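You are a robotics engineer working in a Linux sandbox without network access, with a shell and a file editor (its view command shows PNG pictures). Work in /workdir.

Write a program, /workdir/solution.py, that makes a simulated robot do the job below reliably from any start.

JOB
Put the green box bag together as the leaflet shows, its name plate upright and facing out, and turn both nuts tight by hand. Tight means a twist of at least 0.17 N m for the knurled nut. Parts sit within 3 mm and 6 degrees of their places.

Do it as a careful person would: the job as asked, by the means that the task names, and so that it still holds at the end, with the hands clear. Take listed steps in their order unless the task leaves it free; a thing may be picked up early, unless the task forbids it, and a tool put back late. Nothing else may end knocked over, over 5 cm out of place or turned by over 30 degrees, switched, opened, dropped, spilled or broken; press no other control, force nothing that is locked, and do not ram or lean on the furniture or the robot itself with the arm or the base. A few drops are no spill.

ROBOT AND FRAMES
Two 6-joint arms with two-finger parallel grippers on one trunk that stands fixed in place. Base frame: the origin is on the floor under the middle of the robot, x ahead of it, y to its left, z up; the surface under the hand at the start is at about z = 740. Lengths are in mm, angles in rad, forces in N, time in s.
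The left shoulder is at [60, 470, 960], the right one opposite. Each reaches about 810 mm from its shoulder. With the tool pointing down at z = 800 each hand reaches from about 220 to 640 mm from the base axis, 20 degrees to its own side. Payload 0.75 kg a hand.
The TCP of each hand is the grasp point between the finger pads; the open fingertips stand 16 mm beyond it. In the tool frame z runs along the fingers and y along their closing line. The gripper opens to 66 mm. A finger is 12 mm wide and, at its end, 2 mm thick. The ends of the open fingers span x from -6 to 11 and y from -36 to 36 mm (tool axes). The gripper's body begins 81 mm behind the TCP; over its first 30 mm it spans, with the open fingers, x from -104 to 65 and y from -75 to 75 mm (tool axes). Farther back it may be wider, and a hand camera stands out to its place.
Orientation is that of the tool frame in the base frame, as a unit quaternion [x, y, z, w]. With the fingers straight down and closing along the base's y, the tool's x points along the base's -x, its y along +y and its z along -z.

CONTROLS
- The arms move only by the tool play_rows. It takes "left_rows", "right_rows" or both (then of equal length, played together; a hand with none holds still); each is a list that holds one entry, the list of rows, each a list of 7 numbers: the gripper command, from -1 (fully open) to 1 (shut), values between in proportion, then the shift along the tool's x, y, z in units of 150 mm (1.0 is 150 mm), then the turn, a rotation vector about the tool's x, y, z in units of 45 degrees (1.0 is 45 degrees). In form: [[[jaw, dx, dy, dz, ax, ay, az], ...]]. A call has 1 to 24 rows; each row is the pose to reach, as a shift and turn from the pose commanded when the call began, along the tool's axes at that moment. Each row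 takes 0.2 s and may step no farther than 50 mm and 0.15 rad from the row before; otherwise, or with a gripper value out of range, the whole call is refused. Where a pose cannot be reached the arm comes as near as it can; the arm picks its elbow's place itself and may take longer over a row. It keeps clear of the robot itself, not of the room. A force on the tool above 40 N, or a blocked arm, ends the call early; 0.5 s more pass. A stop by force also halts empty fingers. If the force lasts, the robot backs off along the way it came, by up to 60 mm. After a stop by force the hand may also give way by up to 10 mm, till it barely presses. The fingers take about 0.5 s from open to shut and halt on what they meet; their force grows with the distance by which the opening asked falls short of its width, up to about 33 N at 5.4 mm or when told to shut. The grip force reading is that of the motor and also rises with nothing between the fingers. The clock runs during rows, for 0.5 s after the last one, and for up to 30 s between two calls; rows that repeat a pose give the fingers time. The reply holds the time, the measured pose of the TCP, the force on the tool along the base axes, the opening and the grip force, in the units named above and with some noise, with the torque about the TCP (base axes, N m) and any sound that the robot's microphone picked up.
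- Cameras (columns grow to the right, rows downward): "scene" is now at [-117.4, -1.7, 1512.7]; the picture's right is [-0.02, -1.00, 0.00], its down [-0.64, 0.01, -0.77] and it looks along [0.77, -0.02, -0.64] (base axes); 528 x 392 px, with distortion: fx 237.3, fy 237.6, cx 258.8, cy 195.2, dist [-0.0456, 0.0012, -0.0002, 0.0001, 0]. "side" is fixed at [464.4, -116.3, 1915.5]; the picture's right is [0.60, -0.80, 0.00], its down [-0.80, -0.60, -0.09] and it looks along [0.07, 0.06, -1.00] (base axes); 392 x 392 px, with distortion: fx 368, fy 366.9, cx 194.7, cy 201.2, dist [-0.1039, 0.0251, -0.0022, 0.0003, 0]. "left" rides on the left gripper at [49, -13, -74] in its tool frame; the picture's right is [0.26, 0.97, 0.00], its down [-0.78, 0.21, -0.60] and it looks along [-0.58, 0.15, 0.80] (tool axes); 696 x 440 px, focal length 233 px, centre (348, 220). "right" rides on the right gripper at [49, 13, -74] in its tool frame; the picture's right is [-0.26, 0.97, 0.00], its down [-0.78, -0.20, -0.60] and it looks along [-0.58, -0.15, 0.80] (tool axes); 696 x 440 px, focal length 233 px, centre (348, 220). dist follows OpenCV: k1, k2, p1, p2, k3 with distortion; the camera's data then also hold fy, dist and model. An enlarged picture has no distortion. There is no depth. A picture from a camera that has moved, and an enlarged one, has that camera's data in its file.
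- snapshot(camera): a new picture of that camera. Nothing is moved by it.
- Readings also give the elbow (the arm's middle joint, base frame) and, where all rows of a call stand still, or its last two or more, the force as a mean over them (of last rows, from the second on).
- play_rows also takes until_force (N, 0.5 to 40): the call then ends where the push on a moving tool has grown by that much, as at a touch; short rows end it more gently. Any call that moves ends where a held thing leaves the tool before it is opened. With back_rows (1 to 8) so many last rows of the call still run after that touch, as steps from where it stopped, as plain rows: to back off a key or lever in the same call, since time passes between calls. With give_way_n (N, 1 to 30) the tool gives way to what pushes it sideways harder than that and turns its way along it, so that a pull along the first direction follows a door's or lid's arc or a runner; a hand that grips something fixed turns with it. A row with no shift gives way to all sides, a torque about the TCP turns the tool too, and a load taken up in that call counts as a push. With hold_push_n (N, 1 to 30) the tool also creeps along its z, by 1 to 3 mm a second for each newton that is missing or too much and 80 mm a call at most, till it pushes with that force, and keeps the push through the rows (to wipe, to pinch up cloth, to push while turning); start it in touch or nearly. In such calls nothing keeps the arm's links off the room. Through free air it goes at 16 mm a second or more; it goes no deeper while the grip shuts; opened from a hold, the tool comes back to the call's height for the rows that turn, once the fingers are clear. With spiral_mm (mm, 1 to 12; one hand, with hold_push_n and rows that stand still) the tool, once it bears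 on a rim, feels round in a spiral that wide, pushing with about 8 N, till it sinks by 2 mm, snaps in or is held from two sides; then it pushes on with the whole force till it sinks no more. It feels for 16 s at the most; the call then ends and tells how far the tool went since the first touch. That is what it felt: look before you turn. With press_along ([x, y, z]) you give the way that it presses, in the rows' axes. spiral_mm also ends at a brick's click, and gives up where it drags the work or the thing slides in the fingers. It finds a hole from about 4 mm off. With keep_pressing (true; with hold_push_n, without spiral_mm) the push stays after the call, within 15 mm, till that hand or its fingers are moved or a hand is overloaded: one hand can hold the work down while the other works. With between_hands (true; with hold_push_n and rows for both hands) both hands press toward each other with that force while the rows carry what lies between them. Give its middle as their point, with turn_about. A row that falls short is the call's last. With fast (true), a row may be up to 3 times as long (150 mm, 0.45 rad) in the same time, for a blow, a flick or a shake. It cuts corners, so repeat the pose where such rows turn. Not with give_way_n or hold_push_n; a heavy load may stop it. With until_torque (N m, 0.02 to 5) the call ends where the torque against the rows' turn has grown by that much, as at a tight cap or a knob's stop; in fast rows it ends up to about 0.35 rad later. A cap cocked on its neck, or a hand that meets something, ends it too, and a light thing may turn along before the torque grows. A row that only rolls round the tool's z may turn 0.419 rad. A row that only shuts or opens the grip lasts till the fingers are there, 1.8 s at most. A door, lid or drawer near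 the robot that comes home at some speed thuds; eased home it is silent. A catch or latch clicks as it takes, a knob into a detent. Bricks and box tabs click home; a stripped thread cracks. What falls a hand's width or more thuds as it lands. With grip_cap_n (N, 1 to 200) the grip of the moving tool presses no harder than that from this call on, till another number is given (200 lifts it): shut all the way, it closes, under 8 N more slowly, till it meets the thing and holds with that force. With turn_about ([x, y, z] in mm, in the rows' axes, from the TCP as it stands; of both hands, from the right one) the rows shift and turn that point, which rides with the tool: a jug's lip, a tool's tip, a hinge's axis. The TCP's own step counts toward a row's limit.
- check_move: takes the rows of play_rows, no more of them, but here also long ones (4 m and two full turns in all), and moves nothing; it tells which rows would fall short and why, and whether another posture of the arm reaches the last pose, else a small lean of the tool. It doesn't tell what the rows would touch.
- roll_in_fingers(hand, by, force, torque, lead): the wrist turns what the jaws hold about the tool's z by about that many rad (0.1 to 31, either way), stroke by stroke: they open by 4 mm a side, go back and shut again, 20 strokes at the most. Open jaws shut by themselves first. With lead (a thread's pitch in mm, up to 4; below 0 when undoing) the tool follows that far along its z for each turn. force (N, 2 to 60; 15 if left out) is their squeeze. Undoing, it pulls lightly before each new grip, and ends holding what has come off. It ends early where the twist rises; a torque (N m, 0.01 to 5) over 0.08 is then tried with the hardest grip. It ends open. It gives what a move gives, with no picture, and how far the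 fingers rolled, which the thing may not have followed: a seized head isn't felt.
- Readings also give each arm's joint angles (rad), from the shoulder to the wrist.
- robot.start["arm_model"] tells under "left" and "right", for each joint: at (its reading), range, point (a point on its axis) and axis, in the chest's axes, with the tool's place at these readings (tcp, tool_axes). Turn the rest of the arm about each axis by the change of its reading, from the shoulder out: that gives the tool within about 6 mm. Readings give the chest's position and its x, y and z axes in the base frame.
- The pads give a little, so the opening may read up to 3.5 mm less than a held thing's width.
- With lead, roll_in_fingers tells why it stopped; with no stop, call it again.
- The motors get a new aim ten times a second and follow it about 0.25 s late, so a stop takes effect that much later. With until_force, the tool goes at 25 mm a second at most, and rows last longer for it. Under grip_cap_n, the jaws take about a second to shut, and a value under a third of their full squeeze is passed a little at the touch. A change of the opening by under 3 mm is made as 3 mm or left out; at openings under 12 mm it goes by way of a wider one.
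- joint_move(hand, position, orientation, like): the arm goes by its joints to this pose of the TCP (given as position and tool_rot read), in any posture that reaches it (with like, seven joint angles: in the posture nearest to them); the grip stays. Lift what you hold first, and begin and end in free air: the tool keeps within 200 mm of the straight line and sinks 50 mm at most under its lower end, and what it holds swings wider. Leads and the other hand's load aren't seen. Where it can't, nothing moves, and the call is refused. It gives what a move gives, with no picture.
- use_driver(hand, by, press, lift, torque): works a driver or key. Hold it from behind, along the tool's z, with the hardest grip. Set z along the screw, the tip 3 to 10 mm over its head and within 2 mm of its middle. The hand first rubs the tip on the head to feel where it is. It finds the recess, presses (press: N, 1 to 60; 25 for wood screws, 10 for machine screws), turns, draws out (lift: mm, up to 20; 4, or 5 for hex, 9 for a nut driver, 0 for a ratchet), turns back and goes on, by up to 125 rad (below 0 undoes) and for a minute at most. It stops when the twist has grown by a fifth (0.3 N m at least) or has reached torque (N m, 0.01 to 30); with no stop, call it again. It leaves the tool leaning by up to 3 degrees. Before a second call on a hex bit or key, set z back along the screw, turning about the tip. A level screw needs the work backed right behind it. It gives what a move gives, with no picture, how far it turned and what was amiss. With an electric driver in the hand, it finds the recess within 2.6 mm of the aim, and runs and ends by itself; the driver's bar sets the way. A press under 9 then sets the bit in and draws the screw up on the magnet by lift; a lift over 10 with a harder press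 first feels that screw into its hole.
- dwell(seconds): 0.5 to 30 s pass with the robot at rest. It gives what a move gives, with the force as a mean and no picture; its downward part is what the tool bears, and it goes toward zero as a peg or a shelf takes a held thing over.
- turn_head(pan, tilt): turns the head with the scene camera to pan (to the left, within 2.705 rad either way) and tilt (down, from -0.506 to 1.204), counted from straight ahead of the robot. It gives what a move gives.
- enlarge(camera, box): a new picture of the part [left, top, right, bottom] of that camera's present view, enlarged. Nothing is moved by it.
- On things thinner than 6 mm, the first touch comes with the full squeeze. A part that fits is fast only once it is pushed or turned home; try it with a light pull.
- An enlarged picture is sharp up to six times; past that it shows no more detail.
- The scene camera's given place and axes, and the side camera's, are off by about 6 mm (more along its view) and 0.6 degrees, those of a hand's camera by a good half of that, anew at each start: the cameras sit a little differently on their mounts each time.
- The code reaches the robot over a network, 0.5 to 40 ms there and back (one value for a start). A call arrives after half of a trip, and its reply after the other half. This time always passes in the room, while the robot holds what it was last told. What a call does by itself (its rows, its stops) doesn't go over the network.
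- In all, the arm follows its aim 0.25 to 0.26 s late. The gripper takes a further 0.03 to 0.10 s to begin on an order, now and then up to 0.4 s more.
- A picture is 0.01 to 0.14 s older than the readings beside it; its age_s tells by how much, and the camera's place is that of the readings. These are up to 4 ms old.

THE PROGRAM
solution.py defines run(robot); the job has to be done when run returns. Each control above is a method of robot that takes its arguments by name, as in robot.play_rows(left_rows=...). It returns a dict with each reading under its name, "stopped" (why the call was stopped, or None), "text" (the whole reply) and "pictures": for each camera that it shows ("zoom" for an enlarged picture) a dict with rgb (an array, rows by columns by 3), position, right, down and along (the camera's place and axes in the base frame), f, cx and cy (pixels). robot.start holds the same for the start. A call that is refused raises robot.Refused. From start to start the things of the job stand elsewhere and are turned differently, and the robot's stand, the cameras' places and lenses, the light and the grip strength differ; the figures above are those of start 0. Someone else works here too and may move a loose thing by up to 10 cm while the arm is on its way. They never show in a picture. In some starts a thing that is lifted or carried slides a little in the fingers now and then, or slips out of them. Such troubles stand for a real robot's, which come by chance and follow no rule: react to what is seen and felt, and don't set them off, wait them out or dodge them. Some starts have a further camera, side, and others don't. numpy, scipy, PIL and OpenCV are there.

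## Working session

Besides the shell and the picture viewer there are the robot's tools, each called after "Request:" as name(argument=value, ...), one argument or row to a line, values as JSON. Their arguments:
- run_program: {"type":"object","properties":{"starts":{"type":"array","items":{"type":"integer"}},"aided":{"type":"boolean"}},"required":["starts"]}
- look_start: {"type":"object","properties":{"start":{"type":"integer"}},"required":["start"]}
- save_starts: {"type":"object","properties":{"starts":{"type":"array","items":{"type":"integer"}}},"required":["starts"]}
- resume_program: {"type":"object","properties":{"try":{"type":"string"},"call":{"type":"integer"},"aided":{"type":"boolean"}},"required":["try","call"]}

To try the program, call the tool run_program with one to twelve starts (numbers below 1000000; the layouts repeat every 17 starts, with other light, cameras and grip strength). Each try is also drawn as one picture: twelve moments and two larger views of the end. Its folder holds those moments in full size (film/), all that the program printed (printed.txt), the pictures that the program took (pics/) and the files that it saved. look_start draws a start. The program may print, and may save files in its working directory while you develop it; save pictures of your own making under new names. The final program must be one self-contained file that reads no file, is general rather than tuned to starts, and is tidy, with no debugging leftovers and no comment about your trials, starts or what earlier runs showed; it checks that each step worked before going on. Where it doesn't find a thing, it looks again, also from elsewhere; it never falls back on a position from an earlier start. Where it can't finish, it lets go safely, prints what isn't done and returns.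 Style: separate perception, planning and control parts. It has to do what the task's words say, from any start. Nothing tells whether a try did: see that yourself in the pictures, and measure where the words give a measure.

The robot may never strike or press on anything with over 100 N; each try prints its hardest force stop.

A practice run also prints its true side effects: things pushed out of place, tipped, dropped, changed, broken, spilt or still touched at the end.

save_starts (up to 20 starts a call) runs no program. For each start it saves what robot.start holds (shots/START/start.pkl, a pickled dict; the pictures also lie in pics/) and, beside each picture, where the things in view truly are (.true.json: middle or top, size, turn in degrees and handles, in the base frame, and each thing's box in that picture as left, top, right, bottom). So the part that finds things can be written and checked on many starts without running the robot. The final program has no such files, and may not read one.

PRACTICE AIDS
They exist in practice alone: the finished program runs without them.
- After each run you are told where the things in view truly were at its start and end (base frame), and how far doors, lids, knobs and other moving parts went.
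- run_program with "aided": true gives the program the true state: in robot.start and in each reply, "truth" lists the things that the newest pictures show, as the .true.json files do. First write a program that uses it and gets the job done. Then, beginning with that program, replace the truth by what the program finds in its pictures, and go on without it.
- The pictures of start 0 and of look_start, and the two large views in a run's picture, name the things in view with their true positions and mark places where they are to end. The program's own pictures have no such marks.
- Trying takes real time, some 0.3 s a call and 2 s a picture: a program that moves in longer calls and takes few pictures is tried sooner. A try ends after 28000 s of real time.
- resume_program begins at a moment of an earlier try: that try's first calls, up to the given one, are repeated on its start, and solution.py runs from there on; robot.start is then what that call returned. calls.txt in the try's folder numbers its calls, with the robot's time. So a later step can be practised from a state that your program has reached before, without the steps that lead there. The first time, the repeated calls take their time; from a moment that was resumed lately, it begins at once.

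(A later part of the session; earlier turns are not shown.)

```bash
cd /workdir && cat src/m_job.py; cat src/k_control.py
```

```text
# =============================================================================
# The job
# =============================================================================

WORK_PLACE = pose((264, 12, TABLE), rot_z(-90 * DEG))
VIEWS = (((300, 230, 1040), -35), ((420, 300, 1020), -85), ((330, 90, 1020), 10))
ATTEMPTS = 6


def in_work_place(name, place):
    points = apply(inverse(WORK_PLACE) @ place, kind_of(name).shape.cloud)
    return (np.abs(points[:, :2]) < (165, 95)).all(1).any()


class Job:
    def __init__(self, robot):
        self.world = World(np.eye(4))
        self.link = Link(robot, self.world)
        self.link.call("turn_head", pan=0.0, tilt=0.8)
        scene = self.link.call("snapshot", camera="scene")["pictures"]["scene"]
        self.eyes = Eyes(self.link, self.world, dict(robot.start["pictures"], scene=scene))
        self.world.put("scene camera", self.eyes.whole["scene"].given, spread(6, 6, 0.6, 0.6))
        self.hands = {name: Hand(self.link, self.world, self.eyes, name) for name in HANDS}
        self.tried = []

    # --- finding things -------------------------------------------------------------------------------------

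    def look_round(self, wanted=None):
        """Looks at the table from above with each free hand, until a wanted thing is found."""
        for hand in self.hands.values():
            side = SIDE[hand.name]
            for place, yaw in VIEWS:
                if not hand.part and not (wanted and self.world.knows(wanted)):
                    hand.arm.travel(pose(np.multiply(place, (1, side, 1)), pointing_down(side * yaw * DEG, 10 * DEG)))
                    self.eyes.look_about(hand.name)
            hand.park()

    def survey(self):
        for hand in self.hands.values():
            hand.arm.jump(HOME[hand.name])
        self.eyes.review_table()
        self.look_round()

    def locate(self, name):
        """Brings the whole table up to date, and makes sure of the bag and of one part."""
        world = self.world
        self.eyes.review_table()
        for wanted in ("bag", name):
            if not world.knows(wanted):
                self.look_round(wanted)
            if not world.knows(wanted):
                raise Setback(f"the {wanted} isn't found")
        twin = name.replace("1", "2")
        if name != twin and all(world.knows(one) and world.parent[one] is None for one in (name, twin)):
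            if world.place(name)[1, 3] < world.place(twin)[1, 3]:
                world.swap(name, twin)

    # --- moving things --------------------------------------------------------------------------------------

    def _holder_of(self, name):
        return next((hand for hand in self.hands.values() if hand.part == name), None)

    def _take(self, name, carry):
        if not carry.hand:
            raise Setback(f"no way is found to move the {name}")
        self.tried.append((carry.hand, carry.grip))
        self.hands[carry.hand].take(name, carry.grip)
        self.tried.clear()
        return self.hands[carry.hand]

    def _planner(self, name):
        """A grip that has failed twice isn't tried again."""
        return Planner(self.world, name, [one for one in self.tried if self.tried.count(one) > 1])

    def _move(self, name, carry):
        hand = self._take(name, carry)
        hand.set_down(carry.goal)
        hand.park()

    def bring_bag(self):
        """Clears the place where both arms reach well, and sets the bag there."""
        world = self.world
        self.locate("bag")
        if self._holder_of("bag"):
            self._holder_of("bag").set_down(WORK_PLACE)
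            return self.clear_hands()
        off = step_between(world.place("bag"), WORK_PLACE)
        if norm(off[:3]) < 25 and abs(off[5]) < 8 * DEG:
            return
        for name in world.things():
            if name in SEATS and not world.in_bag(name) and in_work_place(name, world.place(name)):
                planner, saved = self._planner(name), world.snapshot()
                world.local["bag"] = WORK_PLACE
                carry = planner.relay(in_work_place)
                world.restore(saved)
                self._move(name, carry)
        self._move("bag", self._planner("bag").to_one_of([WORK_PLACE]))

    def pick_up(self, name):
        """Takes a part in a grip that can seat it, if need be by way of another place on the table."""
        carry = self._planner(name).to_seat(self.world.place(name))
        if not carry.hand:
            self._move(name, self._planner(name).relay())
            carry = self._planner(name).to_seat(self.world.place(name))
        return self._take(name, carry)

    def clear_hands(self):
        for hand in self.hands.values():
            hand.back_off()

    # --- the steps ------------------------------------------------------------------------------------------

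    def _height_in_bag(self, name, camera):
        """How far above its seat a camera shows a part, or None if it doesn't show it there."""
        seen = self.eyes.look(camera, ["bag", name], None if camera == "scene" else self.eyes.outline([name]))
        return self.world.local[name][2, 3] - SEATS[name][2, 3] if name in seen else None

    def check_seated(self, name, hand):
        """Makes sure that a part is down in its seat, and presses it there if it sticks."""
        world = self.world
        for _ in range(3):
            near = None if hand.at_home() else self._height_in_bag(name, hand.name)
            hand.park()
            height = self._height_in_bag(name, "scene")
            if height is None and near is None:
                world.shake(name, spread(0.5, 9, 2, 0))
                height = self._height_in_bag(name, "scene")
            height = near if height is None else height
            if height is None:
                world.forget(name)
                raise Setback(f"the {name} isn't in its place")
            if height < 2.8:
                return
            hand.press_on(name, [fit_of(name).top], 12.0)
            world.put(name, SEATS[name], spread(0.7, 1.5, 0.7, 0.5), "bag")
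            hand.withdraw(name)
        raise Setback(f"the {name} sticks above its place")

    def fit(self, name):
        self.locate(name)
        hand = self._holder_of(name)
        if not self.world.in_bag(name):
            hand = hand or self.pick_up(name)
            (ThreadStart if name.startswith("nut") else Insertion)(hand).run()
        hand = hand or self.hands["left" if seat_of(self.world, name)[1, 3] > 0 else "right"]
        if name.startswith("nut"):
            helper = self.hands[other(hand.name)]
            Tightening(hand, helper, name).run()
            helper.park()
        self.check_seated(name, hand)

    def persist(self, step, *arguments):
        for attempt in range(ATTEMPTS):
            try:
                if attempt:
                    self.clear_hands()
                return step(*arguments)
            except Setback as setback:
                print(f"Setback: {setback}")
        raise Setback("no attempts are left")

    def run(self):
        self.persist(self.survey)
        self.persist(self.bring_bag)
        for name in SEATS:
            self.persist(self.fit, name)


def run(robot):
    Job(robot).run()


# =============================================================================
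# Control: the arms
# =============================================================================

class Setback(Exception):
    """A move or a step didn't work out."""


class Link:
    """Calls the robot, and hands each reply's readings to the world."""

    def __init__(self, robot, world):
        self.robot, self.world, self.last = robot, world, robot.start
        self._read(robot.start)

    def _read(self, reply):
        self.last = reply
        for hand in HANDS:
            q = np.delete(reply[hand + "_joint angles"], 2)
            slope = jacobian(hand, q)[:3]
            miss = reply[hand + "_position"] - forward(hand, q)[:3, 3]
            q = q + slope.T @ np.linalg.solve(slope @ slope.T + 150 ** 2 * np.eye(3), miss)
            self.world.read(hand, q, reply[hand + "_finger_gap"])

    def call(self, control, **arguments):
        try:
            reply = getattr(self.robot, control)(**arguments)
        except self.robot.Refused as refusal:
            raise Setback(f"{control} was refused: {refusal}") from refusal
        if "left_joint angles" in reply:
            self._read(reply)
        return reply


class Arm:
    """The joints stop short of their command by their friction. That is made up for, and a pose is met best when
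    every joint comes in from the same side each time."""

    FRICTION = np.array([2.3, 14, 4.5, 2.7, 2, 3.4]) / 1000
    RUN_UP = np.array([16, 20, 12, 22, 14, 22]) / 1000
    EASE_IN = (0.3, 0.55, 0.75, 0.88, 0.96, 1.0)

    def __init__(self, link, world, hand):
        self.link, self.world, self.hand = link, world, hand
        self.command, self.opening = world.joints[hand], WIDEST
        self.sag, self.side = np.array([0, 18, 7, 0, 2, 0]) / 1000, np.ones(6)

    @property
    def tool(self):
        return self.world.place(self.hand)

    @property
    def gap(self):
        return self.world.gap[self.hand]

    def _rows(self, commands):
        start = inverse(forward(self.hand, self.command))
        steps = [step_between(np.eye(4), start @ forward(self.hand, q)) for q in commands]
        jaw = 1 - 2 * self.opening / WIDEST
        return {self.hand + "_rows": [[[jaw, *(s[:3] / 150).tolist(), *(s[3:] / (45 * DEG)).tolist()] for s in steps]]}

    def _play(self, commands, **options):
        for first in range(0, len(commands), 24):
            part = commands[first:first + 24]
            reply = self.link.call("play_rows", **self._rows(part), **options)
            self.command = part[-1]
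            if reply["stopped"] or np.abs(self.world.joints[self.hand] - self.command).max() > 0.15:
                self.command = self.world.joints[self.hand]
                raise Setback(f"the {self.hand} arm was stopped: {reply['stopped']}")

    def _aim(self):
        """The joint angles that the present command is meant to give."""
        return self.command + self.sag - self.FRICTION * self.side

    def _commands(self, joints):
        """Commands that bring the joints to these angles one after another, in spite of sag and friction."""
        commands, before = [], self._aim()
        for q in joints:
            turning = (q - before) * self.side < -0.002
            self.side = np.where(turning, -self.side, self.side)
            before = np.where((q - before) * self.side > 0, q, before)
            commands.append(q - self.sag + self.FRICTION * self.side)
        return commands

    def _learn(self, rate):
        self.sag = self.sag + rate * (self.world.joints[self.hand] - self._aim())

    def _paced(self, path, pace):
        """Rows along a path of joint angles, starting and ending gently."""
        fine = np.vstack([np.linspace(a, b, int(np.abs(b - a).max() / 0.04) + 2) for a, b in zip(path, path[1:])])
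        tools = [forward(self.hand, q) for q in fine]
        steps = np.array([step_between(a, b) for a, b in zip(tools, tools[1:])])
        time = np.r_[0, np.cumsum(np.maximum(norm(steps[:, :3]), 290 * norm(steps[:, 3:])) / pace + 1e-9)]
        count = int(np.ceil(time[-1])) + 2
        rates = np.minimum(np.minimum(np.arange(1, count + 1), np.arange(count, 0, -1)), 3)
        rates = rates if 3 * time[-1] <= 1.05 * rates.sum() else np.insert(rates, count // 2, 3)
        at = np.cumsum(rates) / rates.sum() * time[-1]
        return list(np.array([np.interp(at, time, joint) for joint in fine.T]).T)

    def follow(self, path, pace=30.0, free=True):
        self._play(self._commands(self._paced(path, pace)))
        if free:
            self._learn(0.6)

    def line(self, *goals, pace=8.0):
        """Goes straight to one pose after another."""
        start = self.world.tool_at(self.hand, self._aim())
        tools = [start]
        for a, b in zip((start, *goals), goals):
            step = step_between(a, b)
            count = int(max(norm(step[:3]), 200 * norm(step[3:])) / 15) + 1
            tools += [nudged(a, step * (k + 1) / count) for k in range(count)]
        self.follow([self.world.joints_for(self.hand, tool) for tool in tools], pace, free=False)

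    def sink(self, goal):
        """Goes straight down to a pose, and makes up for it where the joints stop a little short."""
        self.line(goal, pace=5)
        for _ in range(2):
            if 1.2 < self.tool[2, 3] - goal[2, 3] < 6:
                self._learn(0.8)
                self.line(goal, pace=5)

    def rise(self, by, pace=8.0):
        self.line(raised(self.world.tool_at(self.hand, self._aim()), by), pace=pace)

    def press(self, force, level):
        """Sinks in small steps until the tool is down at a level and pushes with a force; tells whether it does."""
        for _ in range(25):
            push = self.link.last[self.hand + "_ft_force"][2]
            if push > force * (1 if self.tool[2, 3] < level + 2.5 else 2.5):
                return True
            self.rise(-1.5, 1.5)
        return False

    def rolled_to(self, angle):
        """The roll that brings the wrist to an angle from the middle of its range."""
        return angle + SIDE[self.hand] * self.command[5]

    def roll(self, angle, sink=0.0, step=0.14, **options):
        """Turns the tool about its own axis, sinking a little on the way; tells whether it got all the way round."""
        change = np.linalg.solve(jacobian(self.hand, self._aim()), [0, 0, -sink, 0, 0, 0])
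        change[5] -= SIDE[self.hand] * angle
        count = int(abs(angle) / step) + 1
        commands = self.command + np.outer(np.arange(1, count + 1) / count, change)
        slack = (self.world.joints[self.hand] - self.command) * [1, 1, 1, 1, 1, 0]
        try:
            for part in np.array_split(commands, int(abs(angle) / 2.9) + 1):
                self._play(part, **options)
        except Setback:
            self._play([self.command - slack])
            return False
        return True

    def travel(self, goal):
        self.follow(Surroundings(self.world, self.hand).route(goal, max(self.gap, self.opening)))

    def jump(self, q):
        """Goes by its joints through free air; this also tells the robot the command outright."""
        tool = forward(self.hand, q)
        self.link.call("joint_move", hand=self.hand, position=tool[:3, 3].tolist(),
                       orientation=Rotation.from_matrix(tool[:3, :3]).as_quat().tolist(), like=np.insert(q, 2, 0).tolist())
        self.command = q

    def miss(self, goal, points, along):
        """How far points that ride on the tool are from where they should be: across a direction, and along it."""
        off = apply(self.tool, points) - apply(goal, points)
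        return norm(off - np.outer(off @ along, along)).max(), np.abs(off @ along).max()

    def settle(self, goal, points, along, tolerance, tries=10):
        """Comes in along a direction, again and again, until the points (tool frame) are where the goal has them."""
        q = self.world.joints_for(self.hand, goal)
        back = self.world.joints_for(self.hand, pose(-12 * along) @ goal)
        side = np.where(q - back < -0.003, -1.0, 1.0)
        run_up = back - side * self.RUN_UP
        for k in range(tries):
            self._play(self._commands(self._paced([self._aim(), back], 20) + [run_up]
                                      + [run_up + (q - run_up) * share for share in self.EASE_IN]))
            across, short = self.miss(goal, points, along)
            self._learn(0.85 if across > 2 or short > 3 else 0.4)
            if max(across / tolerance, short / 1.2) < 1 + 0.1 * k:
                return True
        return False

    def open_to(self, opening):
        self.opening = min(opening, WIDEST)
        self._play([self.command] * 3)

    def shut(self, force):
        self.opening = 0.0
        self._play([self.command] * 5, grip_cap_n=force)
```

```bash
cd /workdir && cat src/j_plans.py src/i_planning.py src/h_eyes.py
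```

```text
# =============================================================================
# Planning: which hand takes a part, how, and where to
# =============================================================================

LIFT = 28.0
FINGER_PLAY = 1.2


class Grip:
    """A way to hold a part: the tool's pose in the part's frame. A nut is held close to the wrist's own axis."""

    def __init__(self, pinch, lean, flipped, on_axis):
        corner_drop = 5 * (abs(np.cos(lean)) + abs(np.sin(lean)) - 1)
        pad = PAD * [0.3, 1, 1] if on_axis else PAD
        self.tool = (pinch.frame @ shift(z=-corner_drop) @ pose(axes=rot_y(lean) @ rot_z(np.pi * flipped))
                     @ pose(-pad))
        self.pinch, self.lean, self.width = pinch, abs(lean), pinch.width
        self.opening, self.parting = min(pinch.width + 20, WIDEST), min(pinch.width + 10, WIDEST)


@lru_cache(None)
def all_grips(name):
    shape = kind_of(name).shape
    grips = [Grip(pinch, lean, flipped, name.startswith("nut") and lean == 0) for pinch in kind_of(name).pinches
             for lean in np.r_[-50:51:5] * DEG for flipped in (0, 1)]
    return [grip for grip in grips if HAND_BODY.distance(apply(inverse(grip.tool), shape.cloud), 10) > 7]


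def slant(tool):
    return np.arccos(np.clip(-tool[2, 2], -1, 1))


def seat_of(world, name):
    """Where a part belongs, going by what it slides into."""
    seats = [world.place(host) @ inverse(SEATS.get(host, np.eye(4))) @ SEATS[name] for host in fit_of(name).hosts]
    return nudged(seats[0], step_between(seats[0], seats[-1]) / 2)


def ways_round(name):
    """The turns that make no difference to a part."""
    kind = kind_of(name)
    return [pose(axes=rot_z(a)) for a in np.arange(12) * 30 * DEG] if kind.is_round else kind.alike


def lead_in(name, turned, corner):
    """Poses of a part, as against its seat, that bring it in. A snug part dips one lower corner in on a slant, until
    that lies against the wall, and comes upright as it sinks; so it finds its way from 2 mm off."""
    fit, half = fit_of(name), kind_of(name).shape.high
    toward, snug = fit.snug * np.array([*corner, 0]), fit.snug.sum()
    drop = 5.5 if snug == 2 else 6.5
    tilt = np.array([-toward[1] * drop / (2 * half[1]), toward[0] * drop / (2 * half[0]), 0])
    stages = [(-3.1, -3, 1), (2.1, 7.5, 1)] + [(2.0, 12.5, 0.9)] * int(snug == 2) + [(0.5, drop * snug + 9, 0)]
    return [pose(toward * (half + aside) + (0, fit.bias, fit.entry - depth), turn(share * tilt))
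            @ pose(-toward * half) @ turned for aside, depth, share in stages[:None if snug else 2]]


class Carry:
    """A hand, its grip, and where the part is to go: a pose on the table, or a turn in its seat."""

    def __init__(self, cost=np.inf, hand=None, grip=None, goal=None):
        self.cost, self.hand, self.grip, self.goal = cost, hand, grip, goal


class Planner:
    """Plans for one part."""

    def __init__(self, world, name, banned=()):
        self.world, self.name, self.banned = world, name, banned
        self.around = {hand: Surroundings(world, hand, [name, *world.riding_on(name)]) for hand in HANDS}

    def _cost(self, hand, tool, gap, rise, finger_room=2.0):
        """Of having the tool here, if it can also rise from here."""
        top = raised(tool, rise)
        if norm(apply(top, (0, 0, -TOOL_LENGTH)) - SHOULDER[hand]) > 615 or not self.around[hand].reaches(top):
            return np.inf
        return self.around[hand].cost(tool, gap, finger_room)

    def picks(self, place, wanted=lambda grip: True):
        """The ways to take the part from a place, the most upright grips first: (least cost, hand, grip)."""
        grips = [(grip.pinch.cost + (max(grip.lean, slant(place @ grip.tool)) / (20 * DEG)) ** 2, grip)
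                 for grip in all_grips(self.name) if wanted(grip) and slant(place @ grip.tool) < 51 * DEG]
        return [(cost, hand, grip) for cost, grip in sorted(grips, key=lambda pair: pair[0])
                for hand in HANDS if (hand, grip) not in self.banned]

    def _pick_cost(self, hand, grip, place):
        return self._cost(hand, place @ grip.tool, grip.opening, 50)

    def release_height(self, hand, tool, gap):
        """How far above its seat the part has to be let go, for the fingers to stay clear."""
        fit = fit_of(self.name)
        heights = np.arange(fit.last, np.clip(fit.entry - 12, 1, 30), 1.5)
        return next((h for h in heights if min(self.around[hand].finger_room(raised(tool, h), g)
                                               for g in (gap - 10, gap)) >= FINGER_PLAY), None)

    def seating(self, hand, grip, in_hand=None):
        """The best way round to bring the part to its seat."""
        best, seat, rise = Carry(), seat_of(self.world, self.name), fit_of(self.name).entry + LIFT
        for turned in ways_round(self.name):
            tool = seat @ turned @ (grip.tool if in_hand is None else in_hand)
            if slant(tool) < 53 * DEG and self.around[hand].reaches(raised(tool, rise)):
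                height = self.release_height(hand, tool, grip.parting)
                if height is not None:
                    cost = self._cost(hand, raised(tool, height), grip.parting, rise - height, FINGER_PLAY) + height / 10
                    best = min(best, Carry(cost, hand, grip, turned), key=lambda carry: carry.cost)
        return best

    def to_seat(self, place):
        def fits(grip):
            return grip.pinch.steady and (grip.lean == 0 or not self.name.startswith("nut"))

        best, seat = Carry(), seat_of(self.world, self.name)
        hands = [hand for hand in HANDS if norm((seat[:3, 3] - SHOULDER[hand])[:2]) < 580]
        for least, hand, grip in self.picks(place, fits):
            if least > best.cost - 0.5:
                break
            cost = least + self._pick_cost(hand, grip, place) if hand in hands else np.inf
            if cost < best.cost - 0.5:
                carry = self.seating(hand, grip)
                carry.cost += cost
                best = min(best, carry, key=lambda one: one.cost)
        return best

    def _feasible_picks(self, place):
        found = [(least + self._pick_cost(hand, grip, place), hand, grip) for least, hand, grip in self.picks(place)]
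        return sorted((pick for pick in found if pick[0] < np.inf), key=lambda pick: pick[0])

    def _to_place(self, picks, goal, limit=np.inf):
        best = Carry()
        for cost, hand, grip in picks:
            if cost > min(best.cost, limit) - 0.5:
                break
            if slant(goal @ grip.tool) < 51 * DEG:
                carry = Carry(cost + self._cost(hand, goal @ grip.tool, grip.parting, 50), hand, grip, goal)
                best = min(best, carry, key=lambda one: one.cost)
        return best

    def room_at(self, goal):
        return kind_of(self.name).shape.distance(apply(inverse(goal), self.around["left"].things), 60.0)

    def to_one_of(self, goals):
        """The best carry to the first of the goals that is free and within reach."""
        picks = self._feasible_picks(self.world.place(self.name))
        carries = (self._to_place(picks, goal) for goal in goals if self.room_at(goal) > 15)
        return next((carry for carry in carries if carry.hand), Carry())

    def relay(self, keep_clear=None):
        """A carry to a free place on the table from which the part can go to its seat."""
        place, seat = self.world.place(self.name), seat_of(self.world, self.name)[:3, 3]
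        picks, best, hits = self._feasible_picks(place), Carry(), 0
        handy = np.array([400.0, 240.0 * np.sign(seat[1] if abs(seat[1]) > 60 else place[1, 3]), TABLE])
        spots = box(range(260, 580, 35), range(-420, 421, 35), (TABLE,))
        for spot in spots[np.argsort(norm(spots - handy))]:
            goals = [pose(spot, rot_z(yaw)) for yaw in np.arange(12) * 30 * DEG]
            carries = [self._to_place(picks, goal, best.cost) for goal in goals
                       if self.room_at(goal) > 35 and not (keep_clear and keep_clear(self.name, goal))]
            for carry in sorted(carries, key=lambda one: one.cost)[:1 if kind_of(self.name).is_round else 4]:
                if carry.cost < best.cost:
                    carry.cost += self.to_seat(carry.goal).cost
                    best, hits = min(best, carry, key=lambda one: one.cost), hits + (carry.cost < np.inf)
            if hits >= 5:
                break
        return best


def pressing_pose(world, hand, name, spots):
    """The best pose in which a hand's shut fingertips touch one of some spots on a part, clear of the other hand
    however that rolls; and its cost."""
    around = Surroundings(world, hand, [name, "bag"], np.arange(12) * 30 * DEG)
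    tips = pose(-FINGER_TIP[:4].mean(0) * [1, 0, 1])
    tools = [pose(spot, rot_x(-SIDE[hand] * lean) @ pointing_down(yaw)) @ tips for spot in apply(world.place(name), spots)
             for lean in np.r_[0:21:10] * DEG for yaw in np.arange(12) * 30 * DEG]
    costs = [around.cost(raised(tool, 5), 0, 3.0) + slant(tool) for tool in tools]
    return min(costs), tools[np.argmin(costs)]


# =============================================================================
# Planning: keeping clear of things
# =============================================================================

BACK_OF_TABLE = np.array([(780, y, z) for y in range(-350, 351, 10) for z in range(740, 1001, 20)], float)


class Surroundings:
    """What one arm must keep clear of, as points."""

    def __init__(self, world, hand, leave_out=(), other_rolls=(0.0,)):
        self.world, self.hand = world, hand
        self.held = [(kind_of(name).shape, world.relative(hand, name)) for name in world.riding_on(hand)]
        bodies = world.bodies([name for name in world.things()
                               if name not in leave_out and name not in world.riding_on(hand)])
        tool = world.place(other(hand))
        bodies += arm_bodies(other(hand), world.joints[other(hand)], tool)[1:] + finger_bodies(tool, WIDEST)
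        bodies += [(HAND_BODY, tool @ pose(axes=rot_z(roll))) for roll in other_rolls]
        self.things = np.vstack([apply(place, shape.cloud) for shape, place in bodies] + [BACK_OF_TABLE])

    def _distance(self, bodies, points, within):
        for shape, place in bodies:
            middle, radius = apply(place, (shape.low + shape.high) / 2), norm(shape.high - shape.low) / 2
            near = points[(np.abs(points - middle) < radius + within).all(1)]
            within = shape.distance(apply(inverse(place), near), within)
        return within

    def finger_room(self, tool, gap):
        return self._distance(finger_bodies(tool, gap), self.things, 30.0)

    def body_room(self, tool, q):
        """Room round the hand's body and the forearm; the robot's base plate asks for more than things do."""
        bodies = arm_bodies(self.hand, q, tool)[:2]
        corners = apply(tool, HAND_BODY.points)
        over_plate = np.maximum(corners[:, 0] - BASE_PLATE.high[0], corners[:, 2] - BASE_PLATE.high[2]).min()
        return min(self._distance(bodies, self.things, 40.0), corners[:, 2].min() - TABLE, over_plate - 5)

    def load_room(self, tool):
        return self._distance([(shape, tool @ local) for shape, local in self.held], self.things, 40.0)

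    def cost(self, tool, gap, finger_room=2.0):
        """What speaks against having the tool here; infinite if it can't be."""
        q = self.world.joints_for(self.hand, tool)
        in_joints = room_in_joints(q)
        if in_joints < 0 or apply(tool, FINGER_TIP)[:, 2].min() < TABLE - 1.5:
            return np.inf
        fingers = self.finger_room(tool, gap)
        body = self.body_room(tool, q) if fingers >= finger_room else 0
        if body < 7:
            return np.inf
        return 6 * max(0.25 - in_joints, 0) + max(25 - body, 0) / 8 + max(6 - fingers, 0) / 8 + 0.05 * abs(q[5])

    def reaches(self, tool):
        return room_in_joints(self.world.joints_for(self.hand, tool)) >= 0

    def _raised(self, tool, by):
        """Joint angles for the tool raised, and drawn in or out as far as its reach asks."""
        inward = unit((SHOULDER[self.hand] - tool[:3, 3] + TOOL_LENGTH * tool[:3, 2]) * [1, 1, 0])
        choices = (self.world.joints_for(self.hand, pose(by * UP + way * inward) @ tool)
                   for way in (0, *range(8, 160, 8), *range(-15, -150, -15)))
        return next((q for q in choices if room_in_joints(q) >= 0), None)

    def _tightness(self, path, gap):
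        """By how much (mm) a path comes closer to things than it should; near its ends it may be as close as they."""
        joints = np.vstack([np.linspace(a, b, int(np.abs(b - a).max() / 0.05) + 2) for a, b in zip(path, path[1:])])
        tools = [self.world.tool_at(self.hand, q) for q in joints]
        room = np.array([min(self.finger_room(tool, gap), self.body_room(tool, q), self.load_room(tool),
                             self._over_plate(tool)) for tool, q in zip(tools, joints)])
        wanted = np.full(len(room), 24.0)
        for end in (0, -1):
            way = np.array([norm((tool[:3, 3] - tools[end][:3, 3])[:2]) for tool in tools])
            wanted = np.minimum(wanted, min(room[end], 24) - 4 + 0.5 * way)
        return (wanted - room).max()

    def _over_plate(self, tool):
        points = np.vstack([apply(tool @ local, box(*zip(shape.low, shape.high))) for shape, local in self.held]
                           + [tool[None, :3, 3] + 16 * tool[:3, 2]])
        return np.maximum(points[:, 0] - BASE_PLATE.high[0], points[:, 2] - BASE_PLATE.high[2]).min()

    def route(self, goal, gap):
        """Joint angles that lead to a pose: straight up, over everything, and straight down."""
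        start = self.world.place(self.hand)
        best = np.inf, None
        for level in max(start[2, 3], goal[2, 3]) + np.arange(0, 260, 30):
            legs = [[self._raised(tool, by) for by in np.linspace(0, level - tool[2, 3], 6)[1:]] for tool in (start, goal)]
            path = [self.world.joints[self.hand], *legs[0], *legs[1][::-1], self.world.joints_for(self.hand, goal)]
            path = [q for q in path if q is not None]
            best = min(best, (self._tightness(path, gap), path), key=lambda pair: pair[0])
            if best[0] <= 0:
                break
        return best[1]


# =============================================================================
# Perception: taking pictures and keeping the world up to date
# =============================================================================

SLIDES = spread(3, 0, 0, 2), spread(18, 0, 0, 10)
SLIPS = np.array([1.5, 0.3, 1.5, 0.02, 0.04, 0.02]), np.array([5, 0.5, 5, 0.03, 0.15, 0.03])


class Eyes:
    def __init__(self, link, world, pictures):
        self.link, self.world = link, world
        self.whole = {camera: Picture(camera, pictures[camera]) for camera in ("scene", *HANDS)}

    def picture(self, camera, points=None, margin=8.0):
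        """A new picture, enlarged as far as the points and a margin (mm) round them allow."""
        whole = self.whole[camera]
        eye = self.world.place(whole.camera)
        low, size = np.zeros(2), whole.size
        if points is not None:
            depth = apply(inverse(eye), points)[:, 2]
            pixels = whole.pixels(eye, points)
            seen = (depth > 20) & whole.holds(pixels, -60)
            if seen.any():
                border = (margin * whole.f / depth[seen])[:, None]
                corners = np.clip([(pixels[seen] - border).min(0), (pixels[seen] + border).max(0)], 0, whole.size)
                size = whole.size * np.clip(((corners[1] - corners[0]) / whole.size).max(), 1 / 6, 1)
                low = np.clip(corners.mean(0) - size / 2, 0, whole.size - size)
        if size[0] > 0.9 * whole.size[0]:
            return Picture(camera, self.link.call("snapshot", camera=camera)["pictures"][camera])
        reply = self.link.call("enlarge", camera=camera, box=np.r_[low, low + size].tolist())
        return Picture(camera, reply["pictures"]["zoom"])

    def outline(self, names):
        return np.vstack([apply(place, shape.cloud) for shape, place in self.world.bodies(names)])

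    def _track(self, picture, name):
        """Measures a thing. If it doesn't fit well where it was, it may have slid: on the table, or in the fingers."""
        world, parent = self.world, self.world.parent[name]
        if parent in HANDS:
            slides, about = SLIPS, world.place(parent) @ pose(PAD)
        else:
            slides, about = () if parent == "bag" else SLIDES, pose(world.place(name)[:3, 3])
        start = world.snapshot()
        share = world.measure(picture, name)
        best = share or 0.0, world.snapshot()
        for slide in slides:
            if share is None or best[0] > 0.8:
                break
            world.restore(start)
            world.shake(parent if parent in STOCK else name, slide * [1, 1, 1, 1, 1, not kind_of(name).is_round], about)
            wider = world.measure(picture, name) or 0.0
            if wider > max(best[0] + 0.08, 0.72):
                best = wider, world.snapshot()
        world.restore(best[1])
        return best[0] >= ENOUGH_EDGES

    def look(self, camera, names, points=None, also=()):
        """Measures the things, and in passing some more, in one picture; returns those that were seen."""
        doubt = max(np.sqrt(np.trace(self.world.doubt(camera + " camera", name)[:3, :3])) for name in names)
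        picture = self.picture(camera, self.outline(names) if points is None else points, 6 + 3 * doubt)
        seen = {name for name in names if self._track(picture, name)}
        return seen | {name for name in also if (self.world.measure(picture, name) or 0) >= ENOUGH_EDGES}

    def _confirm(self, camera, name, place):
        """Takes a closer picture of a guess, and keeps it if the edges bear it out."""
        world, saved = self.world, self.world.snapshot()
        world.put(name, place, spread(4, 0.1, 0.1, 0.1 if kind_of(name).is_round else 3))
        telling = list(world.load_of(name)) if name in STOCK else []
        if self.look(camera, [*telling, name]) & set(telling or [name]):
            return True
        world.restore(saved)
        return False

    def _search(self, camera, pictures):
        """Searches some pictures of the table for all that isn't known."""
        world = self.world
        for name in THINGS:
            if not world.knows(name) and not world.in_bag(name):
                overview = Overview(pictures, world, world.things())
                any(self._confirm(camera, name, place) for _, place in guesses(overview, name, world.load_of(name)))

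    def _gone(self, pictures, name):
        others = [thing for thing in self.world.things() if thing not in (name, *self.world.load_of(name))]
        return Overview(pictures, self.world, others).score(self.world.bodies([name])[0]) < 0.22

    def review_table(self):
        """Looks over the table with the scene camera, and searches for what has moved or is missing."""
        world = self.world
        pictures = [self.picture("scene", np.vstack([box((215, 750), ys, (TABLE,)), box((720,), ys, (TABLE + 90,))]), 0)
                    for ys in ((-20, 520), (-520, 20))]
        gone = [name for name in world.things() if world.parent[name] in (None, *STOCK) and self._gone(pictures, name)]
        for name in {world.parent[name] or name for name in gone}:
            world.forget(name)
        self._search("scene", pictures)

    def look_about(self, hand):
        """Measures all that a hand's camera shows, which also teaches the arm's errors, and searches for the rest."""
        picture = self.picture(hand)
        for name in [hand, *self.world.things()]:
            if name not in STOCK:
                self.world.measure(picture, name)
        self._search(hand, [picture])
```

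```bash
cd /workdir && cat src/c_parts.py src/d_robot.py src/a_geometry.py
```

```text
# =============================================================================
# Models: the parts. x runs along a part, -y is its front, and the origin is the middle of its underside
# =============================================================================

TABLE = 740.0
BAG_TOP, STUD_X, STUD_TOP = 105.0, 95.0, 134.0
BOTH = (1, -1)


def rib(inner, outer, ys, bottom, top, tip, taper):
    """One side of a groove; its top slopes away from the groove."""
    return np.vstack([box((inner, outer), ys, (bottom, top - taper)),
                      box((outer + np.sign(inner - outer) * tip, outer), ys, (top,))])


def walls(material, outside, cavity_x, cavity_y, floor):
    """An open box with the given outside, as five convex pieces."""
    ends, sides = outside.copy(), outside.copy()
    ends[:, 0] = np.where(outside[:, 0] < 0, cavity_x, outside[:, 0])
    sides[:, 0] = np.sign(outside[:, 0]) * cavity_x
    sides[:, 1] = np.where(outside[:, 1] < 0, cavity_y, outside[:, 1])
    pieces = [mirrored(ends, x=s) for s in BOTH] + [mirrored(sides, y=s) for s in BOTH]
    return [(material, p) for p in pieces + [box((-cavity_x, cavity_x), (-cavity_y, cavity_y), (0, floor))]]


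def stud_holes(z, radius):
    return [("hole", "brass", circle(s * STUD_X, 0, z, radius, 24), UP) for s in BOTH]


def bag_shape():
    pieces = walls("green", rounded_box((-110, 110), (-36, 36), (0, BAG_TOP), 4.9), 79.9, 31, 9)
    pieces.append(("brass", box((-29, 29), (-44, -36), (66.9, 70.4))))
    for s in BOTH:
        pieces += [("brass", lathe(s * STUD_X, 0, [(2.95, BAG_TOP), (2.95, STUD_TOP - 1), (2, STUD_TOP)], 24)),
                   ("brass", box((s * 25.6, s * 29), (-44, -36), (70.4, 102.7))),
                   ("brass", box((s * 21.6, s * 25.6), (-44, -41.3), (70.4, 99.8)))]
    return Shape(pieces, trust=lambda p: p[:, 2] > 12)


# Too little light gets this deep into the bag to show any edges.
SHADE = Shape([("black", box((-79, 79), (-30, 30), (10, 82)))], grain=50)


@lru_cache(None)
def lining_shape(width=61):
    """A grip across the lining squashes it to a smaller width."""
    pieces = walls("tan", box((-79.5, 79.5), (-30.5, 30.5), (0, 96)), 76.5, 27.5, 3)
    pieces += [("tan", rib(x + k * 2.9, x + k * 6, (s * 24.5, s * 27.5), 3, 94.6, 1.15, 4.7))
               for x in (33.85, -33.85) for k in BOTH for s in BOTH]
    return Shape([(material, points * [1, width / 61, 1]) for material, points in pieces],
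                 trust=lambda p: (p[:, 2] > 70) | (np.abs(p[:, 0]) > 79) | (np.abs(p[:, 1]) > width / 2 - 0.5))


def divider_shape():
    return Shape([("red", box((-27.1, 27.1), (-2.4, 2.4), (0, 90)))]
                 + [("red", rib(k * 3, k * 6.2, (s * 2.4, s * 5.6), 0, 90, 1.1, 4.3)) for k in BOTH for s in BOTH])


def mirror_shape():
    glass = np.array([(-26.2, -2.45, 4.7), (26.2, -2.45, 4.7), (26.2, -2.45, 83.3), (-26.2, -2.45, 83.3)])
    return Shape([("steel", box((-30.9, 30.9), (-2.45, 2.45), (0, 88)))],
                 [("glass", "steel", mirrored(glass, s, s), (0, -s, 0)) for s in BOTH])


def plate_shape():
    return Shape([("brass", box((-25, 25), (-1.75, 1.75), (0, 32)))], grain=1)


def rim_shape():
    return Shape([("brass", box((s * 72.5, s * 112), (-44, 44), (0, 6))) for s in BOTH]
                 + [("brass", box((-72.5, 72.5), (s * 25.05, s * 44), (0, 6))) for s in BOTH], stud_holes(6, 3.9))


def handle_shape():
    b = np.arange(16) * np.pi / 8
    rings = [np.c_[(63.2 + 6.84 * np.cos(b)) * np.cos(a), 6.84 * np.sin(b), 3.3 + (62.8 + 6.84 * np.cos(b)) * np.sin(a)]
             for a in np.linspace(0, np.pi, 17)[1:-1]]
    return Shape([("brass", box((s * 51.2, s * 109), (-12.9, 12.9), (0, 5.5))) for s in BOTH]
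                 + [("brass", lathe(s * 62.7, 0, [(8.2, 5.5), (8.2, 15)], 16)) for s in BOTH]
                 + [("amber", np.vstack(pair)) for pair in zip(rings, rings[1:])], stud_holes(5.5, 3.8),
                 trust=lambda p: (p[:, 2] > 20) | ((p[:, 2] < 6) & (np.hypot(np.abs(p[:, 0]) - 62.7, p[:, 1]) > 9)))


def washer_shape():
    return Shape([("red", lathe(0, 0, [(11.5, 0), (12.5, 1), (12.5, 7), (11.5, 8)], 48))],
                 [("red", "red", circle(0, 0, 8, 4.2, 24), UP)], grain=1)


def nut_shape():
    dome = [(12.5 * np.cos(a), 12 + 10.8 * np.sin(a)) for a in np.linspace(0.15, 1.45, 9)]
    return Shape([("brass", lathe(0, 0, [(12.5, 0), (12.5, 12)] + dome, 48))], grain=1)


HOLDER_SLOTS = {"divider 1": -101.0, "divider 2": -34.0, "mirror": 38.0, "plate": 106.0}


def holder_shape():
    clips = [("tan", box((x + k * apart - 5, x + k * apart + 5), (s * 3, s * 9), (6, top)))
             for x, apart, top in zip(HOLDER_SLOTS.values(), (17, 17, 20, 15), (24, 24, 24, 16))
             for k in BOTH for s in BOTH]
    return Shape([("tan", box((-135, 135), (-22, 22), (0, 6)))] + clips, trust=lambda p: np.abs(p[:, 1]) > 10)


def rest_shape():
    return Shape([("tan", box((s * 74, s * 86), (-50, 50), (0, 14))) for s in BOTH]
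                 + [("tan", box((-74, 74), (-6, 6), (0, 4)))])


class Pinch:
    """Two opposite faces to hold a part by. point lies between the pads, which close along across and come in
    along inward; steady: good enough to fit the part with; soft: the faces give under a squeeze."""

    def __init__(self, point, across, width, inward=(0, 0, -1), cost=0.0, steady=True, soft=False):
        y, z = np.asarray(across, float), np.asarray(inward, float)
        self.frame = pose(point, np.c_[np.cross(y, z), y, z])
        self.width, self.cost, self.steady, self.soft = width, cost, steady, soft


class Kind:
    """A kind of part. alike: the poses in which it looks and fits the same. tumbles: the other ways it may lie."""

    def __init__(self, shape, pinches=(), alike=(np.eye(4),), tumbles=(), is_round=False):
        self.shape, self.pinches, self.alike, self.is_round = shape, pinches, alike, is_round
        self.rests = [shift(z=-(shape.points @ axes[2]).min()) @ pose(axes=axes) for axes in (np.eye(3), *tumbles)]


def half_turn(axis, z=0.0):
    return shift(z=z) @ pose(axes=turn(np.pi * np.asarray(axis))) @ shift(z=-z)


def round_pinches(z):
    return [Pinch((0, 0, z), rot_z(a) @ Y, 25) for a in np.arange(12) * 15 * DEG]


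def edge_pinches(z, width):
    return [Pinch((0, 0, z), X, width, cost=4)]


X, Y = np.eye(3)[:2]
REVERSIBLE = (np.eye(4), half_turn(UP))
FALLEN = (rot_x(90 * DEG), rot_x(-90 * DEG))
KINDS = {
    "bag": Kind(bag_shape(), [Pinch((s * STUD_X, 0, 92), X, 30) for s in BOTH]),
    "lining": Kind(lining_shape(), [Pinch((0, 0, 86), Y, 61, soft=True)]
                   + [Pinch((s * 78, 0, 78), X, 3, cost=2, steady=False) for s in BOTH]
                   + [Pinch((0, s * 29, 78), Y, 3, cost=1, steady=False) for s in BOTH], REVERSIBLE, FALLEN),
    "divider": Kind(divider_shape(), [Pinch((0, 0, 80), Y, 12)] + edge_pinches(80, 54.2), REVERSIBLE, FALLEN[:1]),
    "mirror": Kind(mirror_shape(), [Pinch((0, 0, 78), Y, 4.9)] + edge_pinches(78, 61.8), REVERSIBLE, FALLEN[:1]),
    "plate": Kind(plate_shape(), [Pinch((0, 0, 27), Y, 3.5)] + edge_pinches(26, 50), tumbles=FALLEN),
    "rim": Kind(rim_shape(), [Pinch((0, s * 34.5, 5.5), Y, 19) for s in BOTH]
                + [Pinch((s * 92.2, 0, 5.5), X, 39.5, cost=2, steady=False) for s in BOTH], REVERSIBLE),
    "handle": Kind(handle_shape(), [Pinch((0, 0, 67), rot_x(a * DEG) @ Y, 13.7, rot_x(a * DEG) @ -UP,
                                          (a / 15) ** 2, a == 0) for a in range(-45, 46, 5)], REVERSIBLE),
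    "washer": Kind(washer_shape(), round_pinches(6.5), is_round=True),
    "nut": Kind(nut_shape(), round_pinches(9), is_round=True),
    "holder": Kind(holder_shape()),
    "rest": Kind(rest_shape()),
}

# What the two stands carry at first, and where.
STOCK = {"holder": {name: shift(x, 0, 6) for name, x in HOLDER_SLOTS.items()}, "rest": {"rim": shift(z=14)}}

# Where each part sits in the bag, in the leaflet's order.
SEATS = {
    "lining": shift(z=9),
    "divider 1": pose((-33.85, 0, 12), rot_z(90 * DEG)), "divider 2": pose((33.85, 0, 12), rot_z(90 * DEG)),
    "mirror": shift(z=12), "plate": shift(0, -38.6, 70.4), "rim": shift(z=105), "handle": shift(z=111),
    "washer 1": shift(-STUD_X, 0, 117), "washer 2": shift(STUD_X, 0, 117),
    "nut 1": shift(-STUD_X, 0, 125), "nut 2": shift(STUD_X, 0, 125),
}
THINGS = ("bag", *STOCK, *SEATS)
THREAD_PITCH = 1.0


class Fit:
    """How a part goes in. entry: how far above its seat it begins to engage. hosts: what it slides into.
    snug: along which of its x and y it has next to no play. bias: where to aim beside the seat, along y.
    last: the way that it slides by itself, because the fingers don't fit into the bag beside it.
    top: where to press if it sticks."""

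    def __init__(self, entry, top, hosts=("bag",), snug=(0, 0), bias=0.0, last=0.0):
        self.entry, self.top, self.hosts = entry, top, hosts
        self.snug, self.bias, self.last = np.array([*snug, 0]), bias, last


FITS = {
    "lining": Fit(96, (0, 29, 96), snug=(1, 1), last=19),
    "divider": Fit(93, (0, 0, 90), ("lining",), (1, 0)),
    "mirror": Fit(90, (0, 0, 88), ("divider 1", "divider 2"), (1, 0)),
    "plate": Fit(32.3, (0, 0, 32), snug=(1, 0), bias=0.8, last=15),
    "rim": Fit(29, (0, 31, 6)), "handle": Fit(23, (0, 0, 73)), "washer": Fit(17, (0, 9, 8)), "nut": Fit(9, (0, 0, 23)),
}


def fit_of(name):
    return FITS[name.split()[0]]


def kind_of(name):
    return KINDS[name.split()[0]]


# =============================================================================
# Models: the robot
# =============================================================================

HANDS = ("left", "right")
SIDE = {"left": 1, "right": -1}
SHOULDER = {hand: np.array([60.0, 470.0 * side, 960.0]) for hand, side in SIDE.items()}
UPPER_ARM, FOREARM, TOOL_LENGTH = np.array([59.55, 0.0, 300.0]), 300.0, 199.8
JOINT_LOW = np.array([-3.0, -1.75, 0.40, -2.6, 0.35, -2.95])
JOINT_HIGH = np.array([3.0, 1.15, 3.00, 2.6, 2.15, 2.95])
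WIDEST = 66.0
PAD = np.array([3.5, 0.0, 11.0])

FINGER_TIP = np.vstack([box((-1.44, 8.45), (0, 1.47), (15.9,)), box((-21.2, 19.95), (5.38, 25.26), (-40,))])
FINGER_ROOT = np.vstack([FINGER_TIP[4:], box((-24, 29), (7, 32), (-56, -81))])
FINGERS = [Shape([("black", mirrored(p, y=s)) for p in (FINGER_TIP, FINGER_ROOT)], grain=4) for s in BOTH]
OPEN_FINGERS = Shape([("black", mirrored(FINGER_TIP + Y * WIDEST / 2, y=s)) for s in BOTH],
                     grain=1, trust=lambda p: p[:, 2] > -30)
HAND_BODY = Shape([("black", box(*sides)) for sides in (
    ((-34, 34), (-76, 76), (-135, -75)), ((30, 66), (-27, 27), (-105, -65)),
    ((-104, -30), (-30, 30), (-155, -100)), ((-40, 40), (-40, 40), (-230, -135)))], grain=8)
LINK = Shape([("black", box((-32, 32), (-38, 38), (0, 300)))], grain=10)
BASE_PLATE = Shape([("black", box((-150, 180), (-700, 700), (TABLE, 833)))], grain=8)


def other(hand):
    return "left" if hand == "right" else "right"


def links(hand, q):
    """The frames of the six joints (each before its link), their axes, and the tool's pose."""
    frames, axes, now = [], [], pose(SHOULDER[hand])
    offsets = (0, 0, 0), UPPER_ARM, (0, 0, FOREARM), (0, 0, 0), (0, 0, 0), (0, 0, TOOL_LENGTH)
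    for angle, rolls, offset in zip(q, (1, 0, 0, 1, 0, 1), offsets):
        axis = np.array([0.0, 1 - rolls, -SIDE[hand] * rolls])
        now = now @ pose(axes=turn(axis * angle))
        frames.append(now)
        axes.append(now[:3, :3] @ axis)
        now = now @ pose(offset)
    return np.array(frames), np.array(axes), now


def forward(hand, q):
    return links(hand, q)[2]


def jacobian(hand, q, point=None):
    """How a point riding on the tool (the TCP if none) shifts and turns with the joints."""
    frames, axes, tool = links(hand, q)
    return np.vstack([np.cross(axes, (tool[:3, 3] if point is None else point) - frames[:, :3, 3]).T, axes.T])


def weight_on_joints(hand, q):
    """Roughly the torque (N m) of the arm's own weight on each joint."""
    frames, axes, tool = links(hand, q)
    at = frames[:, :3, 3]
    masses = (1, 0.3 * at[1] + 0.7 * at[2], 0.8), (2, (at[2] + at[3]) / 2, 0.75), (5, (at[4] + tool[:3, 3]) / 2, 0.9)
    return sum(np.sum(axes * np.cross(place - at, -0.0098 * mass * UP), 1) * (np.arange(6) <= last)
               for last, place, mass in masses)


def backward(hand, tool):
    """Joint angles for a pose, with the elbow up and the wrist bent down."""
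    spin = -SIDE[hand]
    wrist = tool[:3, 3] - TOOL_LENGTH * tool[:3, 2] - SHOULDER[hand]
    upper, crook = norm(UPPER_ARM), np.arctan2(UPPER_ARM[0], UPPER_ARM[2])
    bend = np.arccos(np.clip((wrist @ wrist - upper ** 2 - FOREARM ** 2) / (2 * upper * FOREARM), -1, 0.998))
    waist = np.arctan2(wrist[1], wrist[0])
    lift = (np.arctan2(np.hypot(*wrist[:2]), wrist[2]) - crook
            - np.arctan2(FOREARM * np.sin(bend), upper + FOREARM * np.cos(bend)))
    m = (rot_z(waist) @ rot_y(lift + bend + crook)).T @ tool[:3, :3]
    return np.array([spin * waist, lift, bend + crook, spin * np.arctan2(m[1, 2], m[0, 2]),
                     np.arccos(np.clip(m[2, 2], -1, 1)), spin * np.arctan2(m[2, 1], -m[2, 0])])


def room_in_joints(q):
    """How far the nearest joint is from the end of its easy range; below zero the pose is out of reach."""
    return np.minimum(q - JOINT_LOW, JOINT_HIGH - q).min()


def pointing_down(yaw=0.0, lean=0.0):
    """Tool axes with the camera facing along yaw, and the wrist leaning back to the camera's side."""
    return rot_z(yaw) @ rot_y(np.pi - lean)


def camera_mount(hand):
    """The hand camera's pose in the tool frame, as built."""
    side = SIDE[hand]
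    axes = np.array([[0.256 * side, 0.967, 0], [-0.776, 0.2055 * side, -0.596], [-0.576, 0.153 * side, 0.803]]).T
    return pose((48.3, -12.75 * side, -73.8), Rotation.from_matrix(axes).as_matrix())


def finger_bodies(tool, gap):
    return [(finger, tool @ shift(y=s * gap / 2)) for finger, s in zip(FINGERS, BOTH)]


def arm_bodies(hand, q, tool):
    frames = links(hand, q)[0]
    return [(HAND_BODY, tool), (LINK, frames[2]), (LINK, frames[1] @ pose(axes=rot_y(11 * DEG)))]
from functools import lru_cache

import numpy as np
import cv2
from scipy.spatial import ConvexHull
from scipy.spatial.transform import Rotation

# =============================================================================
# Geometry: poses are 4 x 4 matrices, lengths in mm, angles in rad
# =============================================================================

DEG = np.pi / 180
UP = np.array([0.0, 0.0, 1.0])


def turn(vector):
    return cv2.Rodrigues(np.asarray(vector, float))[0]


def rot_x(angle):
    return turn([angle, 0, 0])


def rot_y(angle):
    return turn([0, angle, 0])


def rot_z(angle):
    return turn([0, 0, angle])


def turn_vector(matrix):
    return Rotation.from_matrix(matrix).as_rotvec()


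def pose(place=(0, 0, 0), axes=None):
    result = np.eye(4)
    result[:3, 3] = place
    if axes is not None:
        result[:3, :3] = axes
    return result


def shift(x=0.0, y=0.0, z=0.0):
    return pose((x, y, z))


def raised(a, by):
    return shift(z=by) @ a


def inverse(a):
    return pose(-a[:3, :3].T @ a[:3, 3], a[:3, :3].T)


def apply(a, points):
    return np.asarray(points, float) @ a[:3, :3].T + a[:3, 3]


def nudged(a, step):
    """The pose after a shift step[:3] and a turn step[3:] about its own origin, both in base axes."""
    return pose(a[:3, 3] + step[:3], turn(step[3:]) @ a[:3, :3])


def step_between(a, b):
    """The step that nudges a into b."""
    return np.r_[b[:3, 3] - a[:3, 3], turn_vector(b[:3, :3] @ a[:3, :3].T)]


def yaw_of(a):
    return np.arctan2(a[1, 0], a[0, 0])


def wrapped(angle, period=2 * np.pi):
    return (angle + period / 2) % period - period / 2


def norm(vectors):
    return np.linalg.norm(vectors, axis=-1)


def unit(vectors):
    return vectors / (norm(vectors)[..., None] + 1e-12)


def skew(v):
    return np.array([[0, -v[2], v[1]], [v[2], 0, -v[0]], [-v[1], v[0], 0]])
```

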